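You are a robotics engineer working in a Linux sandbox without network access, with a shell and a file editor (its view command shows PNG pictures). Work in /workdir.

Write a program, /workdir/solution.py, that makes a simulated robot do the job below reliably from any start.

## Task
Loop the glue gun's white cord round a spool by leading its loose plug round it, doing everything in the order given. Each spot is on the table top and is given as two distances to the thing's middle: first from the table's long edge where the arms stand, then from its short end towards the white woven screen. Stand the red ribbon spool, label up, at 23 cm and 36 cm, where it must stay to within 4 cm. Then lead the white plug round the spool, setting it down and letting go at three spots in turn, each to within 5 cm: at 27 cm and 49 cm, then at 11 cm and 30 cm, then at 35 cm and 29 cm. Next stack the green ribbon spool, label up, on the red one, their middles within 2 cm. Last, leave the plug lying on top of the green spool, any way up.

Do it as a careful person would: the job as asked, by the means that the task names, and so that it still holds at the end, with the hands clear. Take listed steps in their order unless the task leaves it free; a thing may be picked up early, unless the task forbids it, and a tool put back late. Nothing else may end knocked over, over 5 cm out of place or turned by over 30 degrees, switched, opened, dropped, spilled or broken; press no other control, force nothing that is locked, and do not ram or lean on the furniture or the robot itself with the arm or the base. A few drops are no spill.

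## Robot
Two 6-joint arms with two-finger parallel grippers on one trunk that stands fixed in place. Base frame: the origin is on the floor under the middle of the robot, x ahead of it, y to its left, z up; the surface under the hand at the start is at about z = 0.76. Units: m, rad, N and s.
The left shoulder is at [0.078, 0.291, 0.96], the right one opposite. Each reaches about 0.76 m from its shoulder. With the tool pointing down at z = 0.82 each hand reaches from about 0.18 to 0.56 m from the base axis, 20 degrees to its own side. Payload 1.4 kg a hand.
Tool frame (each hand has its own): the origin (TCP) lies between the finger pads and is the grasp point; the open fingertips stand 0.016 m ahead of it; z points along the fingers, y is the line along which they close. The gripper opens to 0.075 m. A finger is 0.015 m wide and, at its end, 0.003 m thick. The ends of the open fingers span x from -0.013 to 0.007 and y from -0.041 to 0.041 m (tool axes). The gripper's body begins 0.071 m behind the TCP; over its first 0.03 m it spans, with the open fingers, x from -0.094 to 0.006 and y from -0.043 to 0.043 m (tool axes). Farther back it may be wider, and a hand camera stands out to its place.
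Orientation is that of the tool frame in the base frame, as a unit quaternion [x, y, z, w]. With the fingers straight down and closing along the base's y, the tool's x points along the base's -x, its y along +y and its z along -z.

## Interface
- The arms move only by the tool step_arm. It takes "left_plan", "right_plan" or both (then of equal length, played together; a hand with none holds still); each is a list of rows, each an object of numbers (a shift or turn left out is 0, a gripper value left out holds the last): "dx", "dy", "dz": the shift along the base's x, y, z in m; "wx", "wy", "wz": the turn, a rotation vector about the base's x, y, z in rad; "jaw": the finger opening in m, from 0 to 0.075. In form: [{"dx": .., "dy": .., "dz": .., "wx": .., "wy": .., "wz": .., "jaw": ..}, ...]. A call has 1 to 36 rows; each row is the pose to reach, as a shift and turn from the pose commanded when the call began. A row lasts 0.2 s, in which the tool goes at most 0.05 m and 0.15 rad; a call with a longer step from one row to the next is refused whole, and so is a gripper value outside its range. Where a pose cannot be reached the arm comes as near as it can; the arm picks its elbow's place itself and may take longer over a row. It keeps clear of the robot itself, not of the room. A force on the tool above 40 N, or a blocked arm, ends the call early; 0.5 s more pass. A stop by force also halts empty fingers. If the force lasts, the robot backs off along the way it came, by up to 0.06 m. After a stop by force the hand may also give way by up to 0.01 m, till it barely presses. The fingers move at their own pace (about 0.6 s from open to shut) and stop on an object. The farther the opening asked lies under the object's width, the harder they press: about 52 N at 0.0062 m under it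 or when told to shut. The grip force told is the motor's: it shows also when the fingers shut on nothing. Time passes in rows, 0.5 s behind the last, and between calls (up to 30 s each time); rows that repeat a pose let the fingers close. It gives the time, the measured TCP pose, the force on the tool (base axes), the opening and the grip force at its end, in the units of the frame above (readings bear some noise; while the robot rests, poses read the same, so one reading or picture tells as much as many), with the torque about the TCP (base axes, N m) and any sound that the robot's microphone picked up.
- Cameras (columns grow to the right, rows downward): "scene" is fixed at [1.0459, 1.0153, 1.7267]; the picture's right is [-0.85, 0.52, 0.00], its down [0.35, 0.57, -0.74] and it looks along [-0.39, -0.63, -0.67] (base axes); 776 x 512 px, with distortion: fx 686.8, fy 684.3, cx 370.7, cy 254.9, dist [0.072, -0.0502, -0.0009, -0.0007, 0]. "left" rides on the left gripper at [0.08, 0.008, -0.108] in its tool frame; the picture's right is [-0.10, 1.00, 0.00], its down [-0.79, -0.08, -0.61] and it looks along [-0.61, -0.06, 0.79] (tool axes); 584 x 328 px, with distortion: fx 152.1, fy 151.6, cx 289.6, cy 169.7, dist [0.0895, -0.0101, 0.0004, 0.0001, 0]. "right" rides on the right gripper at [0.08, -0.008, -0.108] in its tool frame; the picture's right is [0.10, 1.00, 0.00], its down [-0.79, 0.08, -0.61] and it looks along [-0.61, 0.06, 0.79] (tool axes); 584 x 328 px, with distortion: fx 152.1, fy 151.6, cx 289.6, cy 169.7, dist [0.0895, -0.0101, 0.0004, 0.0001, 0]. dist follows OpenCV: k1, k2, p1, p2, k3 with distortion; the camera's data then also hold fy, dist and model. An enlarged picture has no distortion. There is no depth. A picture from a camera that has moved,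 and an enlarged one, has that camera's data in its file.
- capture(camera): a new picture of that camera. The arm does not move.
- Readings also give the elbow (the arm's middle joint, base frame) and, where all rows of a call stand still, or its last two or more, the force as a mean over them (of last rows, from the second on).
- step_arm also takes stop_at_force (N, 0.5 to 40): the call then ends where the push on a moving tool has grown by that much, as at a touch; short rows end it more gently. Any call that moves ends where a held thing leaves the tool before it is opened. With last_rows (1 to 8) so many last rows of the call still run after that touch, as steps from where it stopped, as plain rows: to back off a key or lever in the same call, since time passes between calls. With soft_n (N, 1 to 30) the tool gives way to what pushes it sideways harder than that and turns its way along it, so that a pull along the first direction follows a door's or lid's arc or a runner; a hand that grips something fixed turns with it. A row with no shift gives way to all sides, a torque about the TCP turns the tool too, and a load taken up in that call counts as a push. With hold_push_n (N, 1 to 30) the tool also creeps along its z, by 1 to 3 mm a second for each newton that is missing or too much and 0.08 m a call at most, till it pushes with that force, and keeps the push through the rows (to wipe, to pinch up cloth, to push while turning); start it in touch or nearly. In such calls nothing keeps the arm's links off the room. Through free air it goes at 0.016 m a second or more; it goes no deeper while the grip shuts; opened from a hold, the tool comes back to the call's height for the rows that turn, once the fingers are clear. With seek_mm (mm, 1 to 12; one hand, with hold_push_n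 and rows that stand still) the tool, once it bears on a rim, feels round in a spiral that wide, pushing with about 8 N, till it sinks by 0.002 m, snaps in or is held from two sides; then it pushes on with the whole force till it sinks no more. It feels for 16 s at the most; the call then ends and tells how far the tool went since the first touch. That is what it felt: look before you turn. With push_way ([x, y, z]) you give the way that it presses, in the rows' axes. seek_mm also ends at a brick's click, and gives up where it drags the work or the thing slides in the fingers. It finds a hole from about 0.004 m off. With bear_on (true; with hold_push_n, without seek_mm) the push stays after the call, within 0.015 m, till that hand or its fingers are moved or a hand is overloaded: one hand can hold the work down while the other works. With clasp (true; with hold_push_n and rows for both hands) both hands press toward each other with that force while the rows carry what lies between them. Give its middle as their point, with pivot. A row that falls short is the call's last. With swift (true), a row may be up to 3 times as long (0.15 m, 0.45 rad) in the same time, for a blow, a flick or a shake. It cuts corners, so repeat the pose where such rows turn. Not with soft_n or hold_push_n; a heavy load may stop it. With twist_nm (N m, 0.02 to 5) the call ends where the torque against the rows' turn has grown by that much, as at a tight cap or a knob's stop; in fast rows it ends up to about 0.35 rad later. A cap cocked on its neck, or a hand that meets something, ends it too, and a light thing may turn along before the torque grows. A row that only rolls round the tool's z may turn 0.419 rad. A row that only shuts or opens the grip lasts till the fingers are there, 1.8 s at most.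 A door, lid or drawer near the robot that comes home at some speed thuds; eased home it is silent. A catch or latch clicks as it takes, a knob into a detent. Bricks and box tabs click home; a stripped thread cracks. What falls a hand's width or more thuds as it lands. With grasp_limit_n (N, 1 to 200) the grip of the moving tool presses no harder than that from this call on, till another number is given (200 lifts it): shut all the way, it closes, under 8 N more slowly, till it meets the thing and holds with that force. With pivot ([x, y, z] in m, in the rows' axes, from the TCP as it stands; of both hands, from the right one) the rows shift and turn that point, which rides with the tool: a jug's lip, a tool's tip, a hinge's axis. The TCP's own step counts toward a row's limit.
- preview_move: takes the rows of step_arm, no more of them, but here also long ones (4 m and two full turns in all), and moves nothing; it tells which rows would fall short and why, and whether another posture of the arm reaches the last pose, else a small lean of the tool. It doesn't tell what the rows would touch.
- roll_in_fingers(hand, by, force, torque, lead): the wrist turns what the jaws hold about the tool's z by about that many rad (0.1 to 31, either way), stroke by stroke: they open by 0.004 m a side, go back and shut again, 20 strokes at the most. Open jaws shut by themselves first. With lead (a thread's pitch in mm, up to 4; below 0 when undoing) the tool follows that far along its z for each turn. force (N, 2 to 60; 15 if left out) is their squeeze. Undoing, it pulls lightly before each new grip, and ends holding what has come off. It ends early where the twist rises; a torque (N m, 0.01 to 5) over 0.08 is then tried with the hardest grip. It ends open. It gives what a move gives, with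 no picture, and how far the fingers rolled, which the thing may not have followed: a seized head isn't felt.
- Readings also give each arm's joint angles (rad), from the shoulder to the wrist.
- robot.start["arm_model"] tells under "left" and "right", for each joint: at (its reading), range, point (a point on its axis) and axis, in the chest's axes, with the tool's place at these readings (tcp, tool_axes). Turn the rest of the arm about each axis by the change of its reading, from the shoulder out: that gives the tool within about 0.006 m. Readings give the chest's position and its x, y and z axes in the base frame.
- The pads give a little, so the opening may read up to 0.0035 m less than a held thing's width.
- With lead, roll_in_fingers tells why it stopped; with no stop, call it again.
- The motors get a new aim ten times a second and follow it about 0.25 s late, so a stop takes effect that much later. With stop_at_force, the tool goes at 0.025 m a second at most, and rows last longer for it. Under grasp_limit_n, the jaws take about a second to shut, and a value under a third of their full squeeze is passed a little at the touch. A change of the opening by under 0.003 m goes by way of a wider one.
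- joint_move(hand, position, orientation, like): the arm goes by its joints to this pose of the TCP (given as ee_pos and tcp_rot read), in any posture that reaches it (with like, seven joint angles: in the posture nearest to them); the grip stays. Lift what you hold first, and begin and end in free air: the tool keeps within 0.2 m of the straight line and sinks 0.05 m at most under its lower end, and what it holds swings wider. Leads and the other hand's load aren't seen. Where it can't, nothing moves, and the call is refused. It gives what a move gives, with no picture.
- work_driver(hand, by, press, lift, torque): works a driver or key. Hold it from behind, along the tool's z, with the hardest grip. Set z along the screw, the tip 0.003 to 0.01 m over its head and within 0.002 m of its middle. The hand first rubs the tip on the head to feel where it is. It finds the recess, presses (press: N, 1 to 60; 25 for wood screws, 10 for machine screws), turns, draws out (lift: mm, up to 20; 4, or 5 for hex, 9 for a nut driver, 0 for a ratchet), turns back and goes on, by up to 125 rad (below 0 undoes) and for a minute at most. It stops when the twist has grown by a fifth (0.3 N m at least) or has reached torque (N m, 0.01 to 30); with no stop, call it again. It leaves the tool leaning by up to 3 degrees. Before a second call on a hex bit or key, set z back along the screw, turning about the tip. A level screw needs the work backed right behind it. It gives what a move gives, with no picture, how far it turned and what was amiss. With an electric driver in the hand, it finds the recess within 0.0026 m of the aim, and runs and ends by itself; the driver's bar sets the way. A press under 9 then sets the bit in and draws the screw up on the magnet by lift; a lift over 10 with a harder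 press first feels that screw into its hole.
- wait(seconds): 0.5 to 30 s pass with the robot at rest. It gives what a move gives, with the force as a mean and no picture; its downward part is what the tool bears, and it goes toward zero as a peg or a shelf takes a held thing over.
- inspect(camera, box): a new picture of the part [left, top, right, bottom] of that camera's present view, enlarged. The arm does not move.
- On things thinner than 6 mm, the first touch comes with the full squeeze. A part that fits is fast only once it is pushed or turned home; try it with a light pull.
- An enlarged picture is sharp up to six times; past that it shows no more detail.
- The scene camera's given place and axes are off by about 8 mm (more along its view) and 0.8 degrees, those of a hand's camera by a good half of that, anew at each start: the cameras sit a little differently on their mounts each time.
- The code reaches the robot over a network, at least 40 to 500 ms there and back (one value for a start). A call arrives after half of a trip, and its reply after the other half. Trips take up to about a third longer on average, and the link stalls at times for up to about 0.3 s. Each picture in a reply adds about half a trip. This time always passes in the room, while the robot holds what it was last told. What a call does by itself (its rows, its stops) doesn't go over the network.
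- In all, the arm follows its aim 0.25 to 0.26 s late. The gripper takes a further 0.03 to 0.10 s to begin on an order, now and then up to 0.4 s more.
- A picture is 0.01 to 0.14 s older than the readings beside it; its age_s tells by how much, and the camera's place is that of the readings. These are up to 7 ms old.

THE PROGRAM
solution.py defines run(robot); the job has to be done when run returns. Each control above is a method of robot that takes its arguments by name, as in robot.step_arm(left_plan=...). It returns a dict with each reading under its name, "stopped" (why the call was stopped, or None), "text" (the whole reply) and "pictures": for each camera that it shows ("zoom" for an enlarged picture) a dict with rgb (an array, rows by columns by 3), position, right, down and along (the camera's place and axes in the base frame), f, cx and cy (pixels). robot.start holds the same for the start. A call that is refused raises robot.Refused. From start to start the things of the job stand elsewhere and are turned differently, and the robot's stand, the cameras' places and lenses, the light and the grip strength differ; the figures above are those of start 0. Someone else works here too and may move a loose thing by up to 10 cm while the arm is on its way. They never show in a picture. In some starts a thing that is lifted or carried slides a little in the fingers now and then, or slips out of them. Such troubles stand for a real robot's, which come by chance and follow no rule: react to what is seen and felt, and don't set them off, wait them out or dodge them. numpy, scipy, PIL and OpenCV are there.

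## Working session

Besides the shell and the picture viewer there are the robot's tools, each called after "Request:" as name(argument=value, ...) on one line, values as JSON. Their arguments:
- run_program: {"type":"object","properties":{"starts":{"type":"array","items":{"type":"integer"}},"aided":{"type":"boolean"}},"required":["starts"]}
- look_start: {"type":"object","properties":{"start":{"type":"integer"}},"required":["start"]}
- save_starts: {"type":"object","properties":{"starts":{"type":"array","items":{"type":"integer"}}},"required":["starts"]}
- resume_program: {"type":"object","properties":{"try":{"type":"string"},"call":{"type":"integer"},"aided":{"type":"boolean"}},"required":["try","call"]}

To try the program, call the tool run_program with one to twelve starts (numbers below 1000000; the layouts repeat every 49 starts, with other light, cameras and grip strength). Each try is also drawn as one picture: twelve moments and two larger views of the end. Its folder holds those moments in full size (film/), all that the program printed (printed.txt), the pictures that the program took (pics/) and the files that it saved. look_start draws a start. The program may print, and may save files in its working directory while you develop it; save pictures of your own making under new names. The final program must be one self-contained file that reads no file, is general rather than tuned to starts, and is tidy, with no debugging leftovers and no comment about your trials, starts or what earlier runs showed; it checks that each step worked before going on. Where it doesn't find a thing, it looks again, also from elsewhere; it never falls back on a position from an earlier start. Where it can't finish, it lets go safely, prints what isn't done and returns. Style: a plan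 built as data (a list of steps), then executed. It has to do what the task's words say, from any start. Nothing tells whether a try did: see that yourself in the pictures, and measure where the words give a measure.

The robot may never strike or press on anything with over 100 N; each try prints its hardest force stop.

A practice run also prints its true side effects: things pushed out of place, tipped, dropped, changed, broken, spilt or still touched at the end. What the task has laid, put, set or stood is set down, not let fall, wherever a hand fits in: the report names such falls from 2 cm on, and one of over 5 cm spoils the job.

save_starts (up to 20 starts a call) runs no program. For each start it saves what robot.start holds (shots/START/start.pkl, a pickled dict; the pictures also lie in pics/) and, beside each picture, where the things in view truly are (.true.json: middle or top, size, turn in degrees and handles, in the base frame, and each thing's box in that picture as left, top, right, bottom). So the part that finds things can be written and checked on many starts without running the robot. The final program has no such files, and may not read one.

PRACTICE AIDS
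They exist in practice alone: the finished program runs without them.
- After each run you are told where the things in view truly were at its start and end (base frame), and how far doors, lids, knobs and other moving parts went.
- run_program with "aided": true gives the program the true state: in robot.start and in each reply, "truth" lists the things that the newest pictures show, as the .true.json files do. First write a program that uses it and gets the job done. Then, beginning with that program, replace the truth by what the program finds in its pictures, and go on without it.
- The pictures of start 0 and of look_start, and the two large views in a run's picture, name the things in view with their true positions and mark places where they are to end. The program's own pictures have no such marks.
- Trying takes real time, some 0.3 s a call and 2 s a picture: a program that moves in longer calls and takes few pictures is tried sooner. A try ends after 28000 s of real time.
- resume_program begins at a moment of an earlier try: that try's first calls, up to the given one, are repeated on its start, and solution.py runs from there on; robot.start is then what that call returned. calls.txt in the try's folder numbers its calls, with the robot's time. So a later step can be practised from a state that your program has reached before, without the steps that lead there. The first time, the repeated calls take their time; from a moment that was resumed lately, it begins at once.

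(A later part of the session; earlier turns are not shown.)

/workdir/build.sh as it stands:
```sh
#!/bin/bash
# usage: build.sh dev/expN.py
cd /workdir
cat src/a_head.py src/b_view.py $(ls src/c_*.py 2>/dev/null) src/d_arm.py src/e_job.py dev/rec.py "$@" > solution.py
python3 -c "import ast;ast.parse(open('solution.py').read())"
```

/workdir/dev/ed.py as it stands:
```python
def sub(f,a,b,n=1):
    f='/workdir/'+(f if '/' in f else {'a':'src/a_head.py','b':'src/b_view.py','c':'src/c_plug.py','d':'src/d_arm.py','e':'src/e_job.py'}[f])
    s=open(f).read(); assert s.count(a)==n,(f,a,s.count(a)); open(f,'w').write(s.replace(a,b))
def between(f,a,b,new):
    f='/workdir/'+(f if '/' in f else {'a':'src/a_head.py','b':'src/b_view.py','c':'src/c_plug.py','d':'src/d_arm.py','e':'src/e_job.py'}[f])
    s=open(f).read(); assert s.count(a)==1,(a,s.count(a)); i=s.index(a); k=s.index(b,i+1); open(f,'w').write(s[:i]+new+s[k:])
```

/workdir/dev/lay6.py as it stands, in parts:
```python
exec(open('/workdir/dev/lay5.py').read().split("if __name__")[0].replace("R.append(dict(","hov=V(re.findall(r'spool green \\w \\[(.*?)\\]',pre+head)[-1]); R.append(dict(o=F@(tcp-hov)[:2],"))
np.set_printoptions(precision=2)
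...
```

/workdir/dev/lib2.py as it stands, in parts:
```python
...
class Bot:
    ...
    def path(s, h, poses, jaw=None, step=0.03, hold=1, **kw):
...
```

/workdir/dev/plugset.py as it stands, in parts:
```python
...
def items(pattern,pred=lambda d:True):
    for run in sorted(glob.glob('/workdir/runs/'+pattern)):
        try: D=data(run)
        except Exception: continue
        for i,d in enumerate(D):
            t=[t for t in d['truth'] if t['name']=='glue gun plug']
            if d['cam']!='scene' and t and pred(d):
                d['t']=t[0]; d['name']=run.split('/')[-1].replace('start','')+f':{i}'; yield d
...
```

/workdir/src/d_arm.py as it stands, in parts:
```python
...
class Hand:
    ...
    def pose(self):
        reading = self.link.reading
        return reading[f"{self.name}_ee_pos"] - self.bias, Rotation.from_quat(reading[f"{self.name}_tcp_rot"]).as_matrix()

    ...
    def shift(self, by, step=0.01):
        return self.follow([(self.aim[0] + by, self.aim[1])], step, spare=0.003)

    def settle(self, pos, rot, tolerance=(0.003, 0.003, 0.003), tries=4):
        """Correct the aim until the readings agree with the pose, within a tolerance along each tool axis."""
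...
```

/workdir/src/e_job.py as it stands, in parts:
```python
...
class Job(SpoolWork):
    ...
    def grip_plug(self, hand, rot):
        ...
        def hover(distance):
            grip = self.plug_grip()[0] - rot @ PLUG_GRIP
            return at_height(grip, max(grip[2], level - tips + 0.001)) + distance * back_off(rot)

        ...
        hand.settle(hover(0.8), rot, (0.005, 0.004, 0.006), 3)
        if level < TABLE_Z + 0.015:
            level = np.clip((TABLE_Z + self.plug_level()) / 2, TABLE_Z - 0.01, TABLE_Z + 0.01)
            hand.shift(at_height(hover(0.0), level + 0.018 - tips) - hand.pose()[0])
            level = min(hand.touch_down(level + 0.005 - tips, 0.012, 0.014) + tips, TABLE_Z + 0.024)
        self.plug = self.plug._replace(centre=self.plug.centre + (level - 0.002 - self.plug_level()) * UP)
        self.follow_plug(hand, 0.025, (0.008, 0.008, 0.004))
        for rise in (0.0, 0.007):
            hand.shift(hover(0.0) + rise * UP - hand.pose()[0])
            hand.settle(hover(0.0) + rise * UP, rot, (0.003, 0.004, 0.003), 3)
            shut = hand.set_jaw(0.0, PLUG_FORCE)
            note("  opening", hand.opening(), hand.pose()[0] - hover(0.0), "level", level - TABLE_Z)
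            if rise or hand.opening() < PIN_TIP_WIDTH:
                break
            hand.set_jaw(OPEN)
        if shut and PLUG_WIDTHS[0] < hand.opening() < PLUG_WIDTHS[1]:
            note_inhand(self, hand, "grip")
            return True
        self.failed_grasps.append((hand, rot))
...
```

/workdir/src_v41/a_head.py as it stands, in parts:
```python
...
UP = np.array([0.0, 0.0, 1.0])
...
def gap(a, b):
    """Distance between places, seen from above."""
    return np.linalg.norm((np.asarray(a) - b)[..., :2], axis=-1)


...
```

```bash
cd /workdir; cat > dev/g2.py <<'E'
import glob,re,sys,numpy as np
V=lambda s:np.array(s.split(),float)
R=[]
for f in sorted(glob.glob('/workdir/runs/0[34]*/log.txt')):
    n=f.split('/')[-2]
    if int(n[:3])<int(sys.argv[1]): continue
    t=re.sub(r'[ ]+',' ',open(f).read()).replace('[ ','[').replace(' ]',']')
    for m in re.finditer(r'TRACK (\S+) \[([^\]]*)\][^\n]*\n down (\S+) (\S+) r (\S+)[^\n]*\n TRACK (\S+) \[([^\]]*)\][^\n]*\n opening (\S+) \[(.*?)\] level (\S+)\n([^\n]*)',t):
        ih=re.search(r'INHAND grip \[(.*?)\]',m[11])
        R.append((n,V(m[7])-V(m[2]),V(m[9])*100,float(m[8]),ih and V(ih[1]),float(m[5])))
E=np.array([r[2] for r in R]); print(len(R),np.percentile(np.linalg.norm(E[:,:2],axis=1),[50,80,90,95,99]).round(2),np.percentile(E[:,2],[1,5,20,50,80,95,99]).round(2))
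for r in R:
    if np.linalg.norm(r[2][:2])>0.7: print(r[0],r[1].round(1),r[2].round(1),r[3],r[4],r[5])
E
python3 dev/g2.py 38
```

```text
309 [0.25 0.49 0.75 1.   1.36] [-0.98 -0.57 -0.33 -0.16  0.01  0.24  0.87]
038_start122512 [-0.8 -0.4  0.2] [-0.7 -0.2 -0.5] 0.0298 [ 0.7 -0.4 -0.4] 0.6654
038_start294037 [-1.5  0.8  0.8] [-0.8  0.5 -0.5] 0.0294 [-0.5 -0.6  1.1] 0.5814
038_start600003 [-0.4 -0.6  0.2] [-0.8  0.  -0.4] 0.0469 [0.2 0.5 0.2] 0.5508
038_start600004 [ 0.4 -0.3 -0.2] [-0.6  0.3 -0.3] 0.0295 [-0.1 -0.2  0.1] 0.5132
038_start600007 [-0.9 -0.7  1.3] [-1.4 -0.6 -0.6] 0.033 [-0.1  0.1  0. ] 0.7123
039_start5000 [0.4 0.6 0.6] [-1.1 -0.4 -0.6] 0.0333 [-0.1  0.1 -0. ] 0.7124
039_start600007 [-0.9 -0.7  1.2] [-1.8 -0.5 -0.5] 0.0329 [-0.1  0.2  0.2] 0.7124
039_start700031 [1.4 0.7 0.4] [-1.2 -0.5 -0.6] 0.0363 [-1.9 -1.   0.3] 0.7321
041_start800066 [-0.3 -0.6 -0.3] [-0.9 -0.2 -0.8] 0.0296 [-0.8  1.5  1.4] 0.6787
041_start800066 [-0.8  0.2  0.1] [-0.8  0.2 -0.2] 0.0473 [-0.1 -1.   1. ] 0.523
042_start800017 [-0.6  0.2  0. ] [-0.7  0.2 -0.2] 0.0496 [ 0.  -0.9  0.9] 0.5233
042_start800164 [-0.7  0.1 -0.3] [-0.9  0.2 -0.3] 0.0293 [-0.2 -0.8  0.8] 0.5208
043_start800115 [-0.9  0.2  0.1] [-0.8  0.3 -0.2] 0.0215 [-2.1 -1.6  1.5] 0.5248
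043_start800164 [-0.4  0.5 -0.4] [-1.2  0.6 -0.2] 0.0461 [-0.8 -1.2  0.8] 0.5352
043_start800164 [-0.6  0.5 -0.3] [-0.8  0.6 -0.4] 0.0455 [-0.3 -1.1  0.6] 0.5301
043_start800164 [-1.1  0.4  0.3] [-0.8  0.1 -0.2] 0.049 [-0.3 -1.3  1. ] 0.5257
044_start800017 [-1.8 -1.9  0.9] [-0.7 -0.1 -1.2] 0.0328 [0.  1.7 0.7] 0.6938
044_start800017 [-1.4  0.4  0.5] [-1.2  0.3 -0.3] 0.0225 [-2.2 -1.4  1.4] 0.5297
044_start800041 [-0.7  0.2  0.5] [-0.6  0.4 -0.3] 0.0296 [ 0.1 -0.8  0.4] 0.4777
045_start810013 [-1.3  0.2  0.5] [-1.3  0.3 -0.3] 0.0476 [-1.1 -1.   1.6] 0.5136
045_start810060 [2.6 0.7 0.7] [-1.1  0.6  0.2] 0.0297 [ 0.1  0.4 -1. ] 0.6756
045_start810062 [-1.8 -1.8  0.6] [-0.8 -0.2 -1.1] 0.0294 [0.  1.6 0.8] 0.6932
045_start810111 [-0.9 -1.3  0.7] [-0.8 -0.3 -1. ] 0.0325 [0.5 1.6 0.3] 0.6939
046_start600003 [-0.5 -1.7  0.4] [-1.  -0.4 -0.5] 0.0364 [ 1.8  0.9 -0.5] 0.5798
046_start800017 [-1.  -1.1  0.7] [-0.8 -0.3 -0.9] 0.033 [0.7 1.3 0.5] 0.6934
046_start800029 [-0.6  0.2  0.9] [-0.8  0.1 -0.2] 0.047 None 0.5007
046_start800066 [-0.8  0.2  0. ] [-1.5  0.3 -0.5] 0.0291 [-0.5 -0.8  0.4] 0.5202
046_start800164 [-0.1 -0.4 -0.1] [-0.6 -0.4 -0.6] 0.0293 [-1.1  1.   0.8] 0.5016
046_start800164 [-0.8  0.1 -0.1] [-1.3  0.  -0.4] 0.0296 [-0.5 -0.7  0.8] 0.5283
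046_start800164 [-2.5  0.4  1.5] [-1.   0.2 -0.4] 0.0438 [-0.3 -0.9  1.2] 0.5336
046_start810013 [0.1 1.3 0.2] [0.8 0.8 1.3] 0.0036 None 0.651
046_start810013 [-1.1  0.2  0.3] [-0.7 -0.1 -0.2] 0.0344 [ 0.6 -0.9  0.8] 0.5271
046_start810013 [-1.7  0.3  0.7] [-0.8  0.2 -0.2] 0.0448 None 0.5292
046_start810062 [ 0.1 -0.3  0. ] [-0.3 -0.9 -0.1] 0.0293 [-1.4  1.   0.7] 0.5096
046_start810111 [-1.  -1.2  0.6] [-1.  -0.2 -1.1] 0.0329 [0.3 1.7 0.5] 0.6943
046_start810111 [-0.5  0.6 -0.2] [-0.8  0.8 -0.4] 0.0335 [ 0.4 -0.8  0.5] 0.2812
046_start810111 [-1.4  0.3  0.3] [-1.3  0.2 -0.3] 0.0217 [-1.8 -1.6  1.6] 0.527
```

```bash
cd /workdir; sed -n 322,334p runs/046_start810111/calls.txt; cat > solution.py <<'E'
import numpy as np
np.set_printoptions(precision=1,suppress=True)
def run(robot):
    r=robot.step_arm(left_plan=[{}]); p0=np.array(r['left_ee_pos']); print(r['left_ft_force'])
    goal=p0+[-0.012,0.002,0.001]
    def go(d,**k):
        nonlocal r
        row=dict(dx=d[0],dy=d[1],dz=d[2],**k); r=robot.step_arm(left_plan=[row,row]); print(np.array(d)*1000,'->',(np.array(r['left_ee_pos'])-goal)*1000,r['left_ft_force'],r['left_opening'])
    go((goal-p0).tolist())
    for i in range(2):
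        e=goal-np.array(r['left_ee_pos'])
        if np.linalg.norm(e)>0.004: go((0.8*e).tolist())
    go([0,0,0],jaw=0.0)
E
```

```text
322 549.4 s step_arm
323 550.4 s step_arm
324 551.7 s step_arm
325 551.9 s inspect
326 553.7 s step_arm
327 554.9 s step_arm
328 556.1 s step_arm
329 559.4 s step_arm
330 559.5 s inspect
331 561.1 s step_arm
332 563.6 s step_arm
333 564.7 s step_arm
334 567.8 s step_arm
```

Request:
resume_program(try="046_start810111", call=325, aided=true)

```text
start 810111: the program ran to its end; ended at 559 s after 5 calls; force stops 0; side effects: gun plug is still touched; picture: runs/047_start810111/film.png
truly, at the start (base frame, m): ribbon spool middle [0.513, -0.094, 0.777], turned 46.0 degrees; craft table far end top [0.55, 0.23, 0.76], turned 0.0 degrees; glue gun plug middle [0.675, -0.026, 0.78], turned -41.0 degrees; craft table top [0.66, -0.5, 0.76], turned 0.0 degrees; ribbon spool middle [0.292, -0.176, 0.777], turned -105.0 degrees; small wooden block middle [0.33, -0.33, 0.765], turned 0.0 degrees; small wooden block middle [0.25, -0.33, 0.765], turned 0.0 degrees; small wooden block middle [0.41, -0.33, 0.765], turned 0.0 degrees; craft adhesive tube middle [0.52, -0.23, 0.771], turned 90.0 degrees; adhesive tube cap middle [0.582, -0.23, 0.779], turned 90.0 degrees; small wooden block middle [0.45, -0.41, 0.765], turned 0.0 degrees; wooden plaque middle [0.55, -0.33, 0.767], turned 0.0 degrees; candle holder middle [0.318, -0.506, 0.822], turned 0.0 degrees; round glass plate middle [0.32, -0.51, 0.762], turned 0.0 degrees
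truly, at the end (base frame, m): ribbon spool middle [0.421, 0.109, 0.777], turned 68.0 degrees; craft table far end top [0.55, 0.23, 0.76], turned 0.0 degrees; glue gun plug middle [0.545, 0.153, 0.779], turned -55.0 degrees; craft table top [0.66, -0.5, 0.76], turned 0.0 degrees; ribbon spool middle [0.424, 0.105, 0.811], turned -73.0 degrees; candle holder middle [0.318, -0.506, 0.822], turned 0.0 degrees; round glass plate middle [0.32, -0.51, 0.762], turned 0.0 degrees; small wooden block middle [0.25, -0.33, 0.765], turned 0.0 degrees; glue gun trigger middle [0.823, 0.086, 0.812], turned to -0.0 degrees (shut 0.0, open 20.0); hot glue gun middle [0.821, 0.081, 0.792], turned 74.0 degrees; small wooden block middle [0.33, -0.33, 0.765], turned 0.0 degrees; glue gun stand middle [0.802, 0.013, 0.778], turned to -0.0 degrees (shut 0.0, open 120.0); loaded glue stick middle [0.833, 0.12, 0.918], slid to 0.0 (shut 0.0, open 0.134); glue gun cord middle [0.855, 0.093, 0.712]; metal disc middle [0.743, 0.414, 0.762], turned 0.0 degrees; small wooden block middle [0.41, -0.33, 0.765], turned 0.0 degrees
truly, parts that move: glue gun trigger turns from 0 (shut) to 20 (open) degrees: -0 at the start, -0 to -0 on the way, -0 at the end; loaded glue stick slides from 0 (shut) to 134 (open) mm: 0 at the start, 0 to 0 on the way, 0 at the end; glue gun stand turns from 0 (shut) to 120 (open) degrees: -0 at the start, -0 to -0 on the way, -0 at the end
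[-5.9, 1.5, 1.9]
[-12.   2.   1.] -> [11.2 -1.8  0.4] [6.9, -1.4, 1.7] 0.075
[-9.   1.4 -0.3] -> [ 5.1 -0.8  0.5] [5.5, -0.1, 0.9] 0.075
[-4.1  0.6 -0.4] -> [ 2.7 -0.4  0.4] [7.3, -0.9, 0.4] 0.075
[0 0 0] -> [-4.6  2.  -2.8] [3.3, 0.2, 0.6] 0.0493
```

```bash
cd /workdir; cat > solution.py <<'E'
import numpy as np
np.set_printoptions(precision=1,suppress=True)
def run(robot):
    r=robot.step_arm(left_plan=[{}]); p0=np.array(r['left_ee_pos']); print(r['left_ft_force'])
    goal=p0+[-0.012,0.002,0.001]
    def go(d,**k):
        nonlocal r
        row=dict(dx=d[0],dy=d[1],dz=d[2],**k); r=robot.step_arm(left_plan=[row,row]); print(np.array(d)*1000,'->',(np.array(r['left_ee_pos'])-goal)*1000,r['left_ft_force'],r['left_opening'])
    go((goal-p0+[0,0,0.012]).tolist())
    for i in range(2):
        e=goal+[0,0,0.008]-np.array(r['left_ee_pos'])
        if np.linalg.norm(e)>0.004: go((0.8*e).tolist())
    for i in range(3):
        e=goal-np.array(r['left_ee_pos'])
        if np.linalg.norm(e)>0.003: go((0.9*e).tolist())
    go([0,0,0],jaw=0.0)
E
```

```text
(no output)
```

Request:
resume_program(try="046_start810111", call=325, aided=true)

```text
start 810111: the program ran to its end; ended at 562 s after 8 calls; force stops 0; side effects: gun plug is still touched; picture: runs/048_start810111/film.png
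truly, at the start (base frame, m): ribbon spool middle [0.513, -0.094, 0.777], turned 46.0 degrees; craft table far end top [0.55, 0.23, 0.76], turned 0.0 degrees; glue gun plug middle [0.675, -0.026, 0.78], turned -41.0 degrees; craft table top [0.66, -0.5, 0.76], turned 0.0 degrees; ribbon spool middle [0.292, -0.176, 0.777], turned -105.0 degrees; small wooden block middle [0.33, -0.33, 0.765], turned 0.0 degrees; small wooden block middle [0.25, -0.33, 0.765], turned 0.0 degrees; small wooden block middle [0.41, -0.33, 0.765], turned 0.0 degrees; craft adhesive tube middle [0.52, -0.23, 0.771], turned 90.0 degrees; adhesive tube cap middle [0.582, -0.23, 0.779], turned 90.0 degrees; small wooden block middle [0.45, -0.41, 0.765], turned 0.0 degrees; wooden plaque middle [0.55, -0.33, 0.767], turned 0.0 degrees; candle holder middle [0.318, -0.506, 0.822], turned 0.0 degrees; round glass plate middle [0.32, -0.51, 0.762], turned 0.0 degrees
truly, at the end (base frame, m): craft table far end top [0.55, 0.23, 0.76], turned 0.0 degrees; glue gun plug middle [0.547, 0.15, 0.779], turned -53.0 degrees; craft table top [0.66, -0.5, 0.76], turned 0.0 degrees; ribbon spool middle [0.424, 0.105, 0.811], turned -73.0 degrees; candle holder middle [0.318, -0.506, 0.822], turned 0.0 degrees; round glass plate middle [0.32, -0.51, 0.762], turned 0.0 degrees; small wooden block middle [0.25, -0.33, 0.765], turned 0.0 degrees; glue gun trigger middle [0.823, 0.086, 0.812], turned to -0.0 degrees (shut 0.0, open 20.0); hot glue gun middle [0.821, 0.081, 0.792], turned 74.0 degrees; glue gun stand middle [0.802, 0.013, 0.778], turned to -0.0 degrees (shut 0.0, open 120.0); small wooden block middle [0.33, -0.33, 0.765], turned 0.0 degrees; loaded glue stick middle [0.833, 0.12,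 0.918], slid to 0.0 (shut 0.0, open 0.134); glue gun cord middle [0.855, 0.093, 0.712]; metal disc middle [0.743, 0.414, 0.762], turned 0.0 degrees; small wooden block middle [0.41, -0.33, 0.765], turned 0.0 degrees; wooden slat middle [0.723, -0.13, 0.773], turned 90.0 degrees
truly, parts that move: glue gun trigger turns from 0 (shut) to 20 (open) degrees: -0 at the start, -0 to -0 on the way, -0 at the end; glue gun stand turns from 0 (shut) to 120 (open) degrees: -0 at the start, -0 to -0 on the way, -0 at the end; loaded glue stick slides from 0 (shut) to 134 (open) mm: 0 at the start, 0 to 0 on the way, 0 at the end
[-5.7, 1.2, 1.5]
[-12.   2.  13.] -> [ 0.7 -0.1  0.5] [7.1, -0.4, -0.8] 0.075
[-0.6  0.1  6. ] -> [-3.1  1.1  3.1] [6.1, -0.3, -1.7] 0.075
[ 2.5 -0.9  3.9] -> [-5.   0.8  5.5] [-1.9, 1.6, -2.0] 0.075
[ 4.5 -0.7 -5. ] -> [ 3.3 -1.1 13. ] [-4.0, 1.7, -0.5] 0.075
[ -3.    1.  -11.7] -> [ 2.6 -0.8  5.9] [-0.4, 0.5, 1.7] 0.075
[-2.3  0.7 -5.3] -> [1.  0.  0.6] [-0.4, 1.1, 2.9] 0.075
[0 0 0] -> [-0.3  0.  -1.4] [-2.9, 0.3, 1.7] 0.0493
```

```bash
cd /workdir; python3 - <<'E'
import sys; sys.path.insert(0,'/workdir/dev')
from ed import *
sub('e','''            hand.shift(hover(0.0) + rise * UP - hand.pose()[0])
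            hand.settle(hover(0.0) + rise * UP, rot, (0.003, 0.004, 0.003), 3)
''','''            place = hover(0.0) + rise * UP
            if gap(place, hand.pose()[0]) > 0.005:
                # Pushed sideways on the table, the hand would stick and later jump: it comes down afresh instead.
                hand.shift(place + 0.018 * UP - hand.pose()[0])
                hand.settle(place + 0.01 * UP, rot, (0.005, 0.004, 0.005), 1)
            hand.shift(place - hand.pose()[0])
            hand.settle(place, rot, (0.003, 0.004, 0.003), 3)
''')
E
./build.sh dev/x.py
python3 - <<'E'
import glob,collections
c=collections.Counter(int(f.split('start')[1])%49 for f in glob.glob('/workdir/runs/0[34]*') if 38<=int(f.split('/')[-1][:3])<=46)
print(sorted(c.items())); print([l for l in range(49) if l not in c])
print([(l,[s for s in range(820000,820049) if s%49==l][0]) for l in range(49)])
E
```

```text
[(0, 2), (1, 1), (2, 5), (3, 1), (6, 3), (10, 4), (12, 1), (14, 3), (17, 1), (18, 3), (22, 1), (24, 1), (25, 1), (27, 1), (29, 3), (31, 2), (35, 1), (37, 1), (38, 1), (39, 2), (41, 4), (43, 21), (45, 5), (46, 2), (47, 7), (48, 1)]
[4, 5, 7, 8, 9, 11, 13, 15, 16, 19, 20, 21, 23, 26, 28, 30, 32, 33, 34, 36, 40, 42, 44]
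[(0, 820015), (1, 820016), (2, 820017), (3, 820018), (4, 820019), (5, 820020), (6, 820021), (7, 820022), (8, 820023), (9, 820024), (10, 820025), (11, 820026), (12, 820027), (13, 820028), (14, 820029), (15, 820030), (16, 820031), (17, 820032), (18, 820033), (19, 820034), (20, 820035), (21, 820036), (22, 820037), (23, 820038), (24, 820039), (25, 820040), (26, 820041), (27, 820042), (28, 820043), (29, 820044), (30, 820045), (31, 820046), (32, 820047), (33, 820048), (34, 820000), (35, 820001), (36, 820002), (37, 820003), (38, 820004), (39, 820005), (40, 820006), (41, 820007), (42, 820008), (43, 820009), (44, 820010), (45, 820011), (46, 820012), (47, 820013), (48, 820014)]
```

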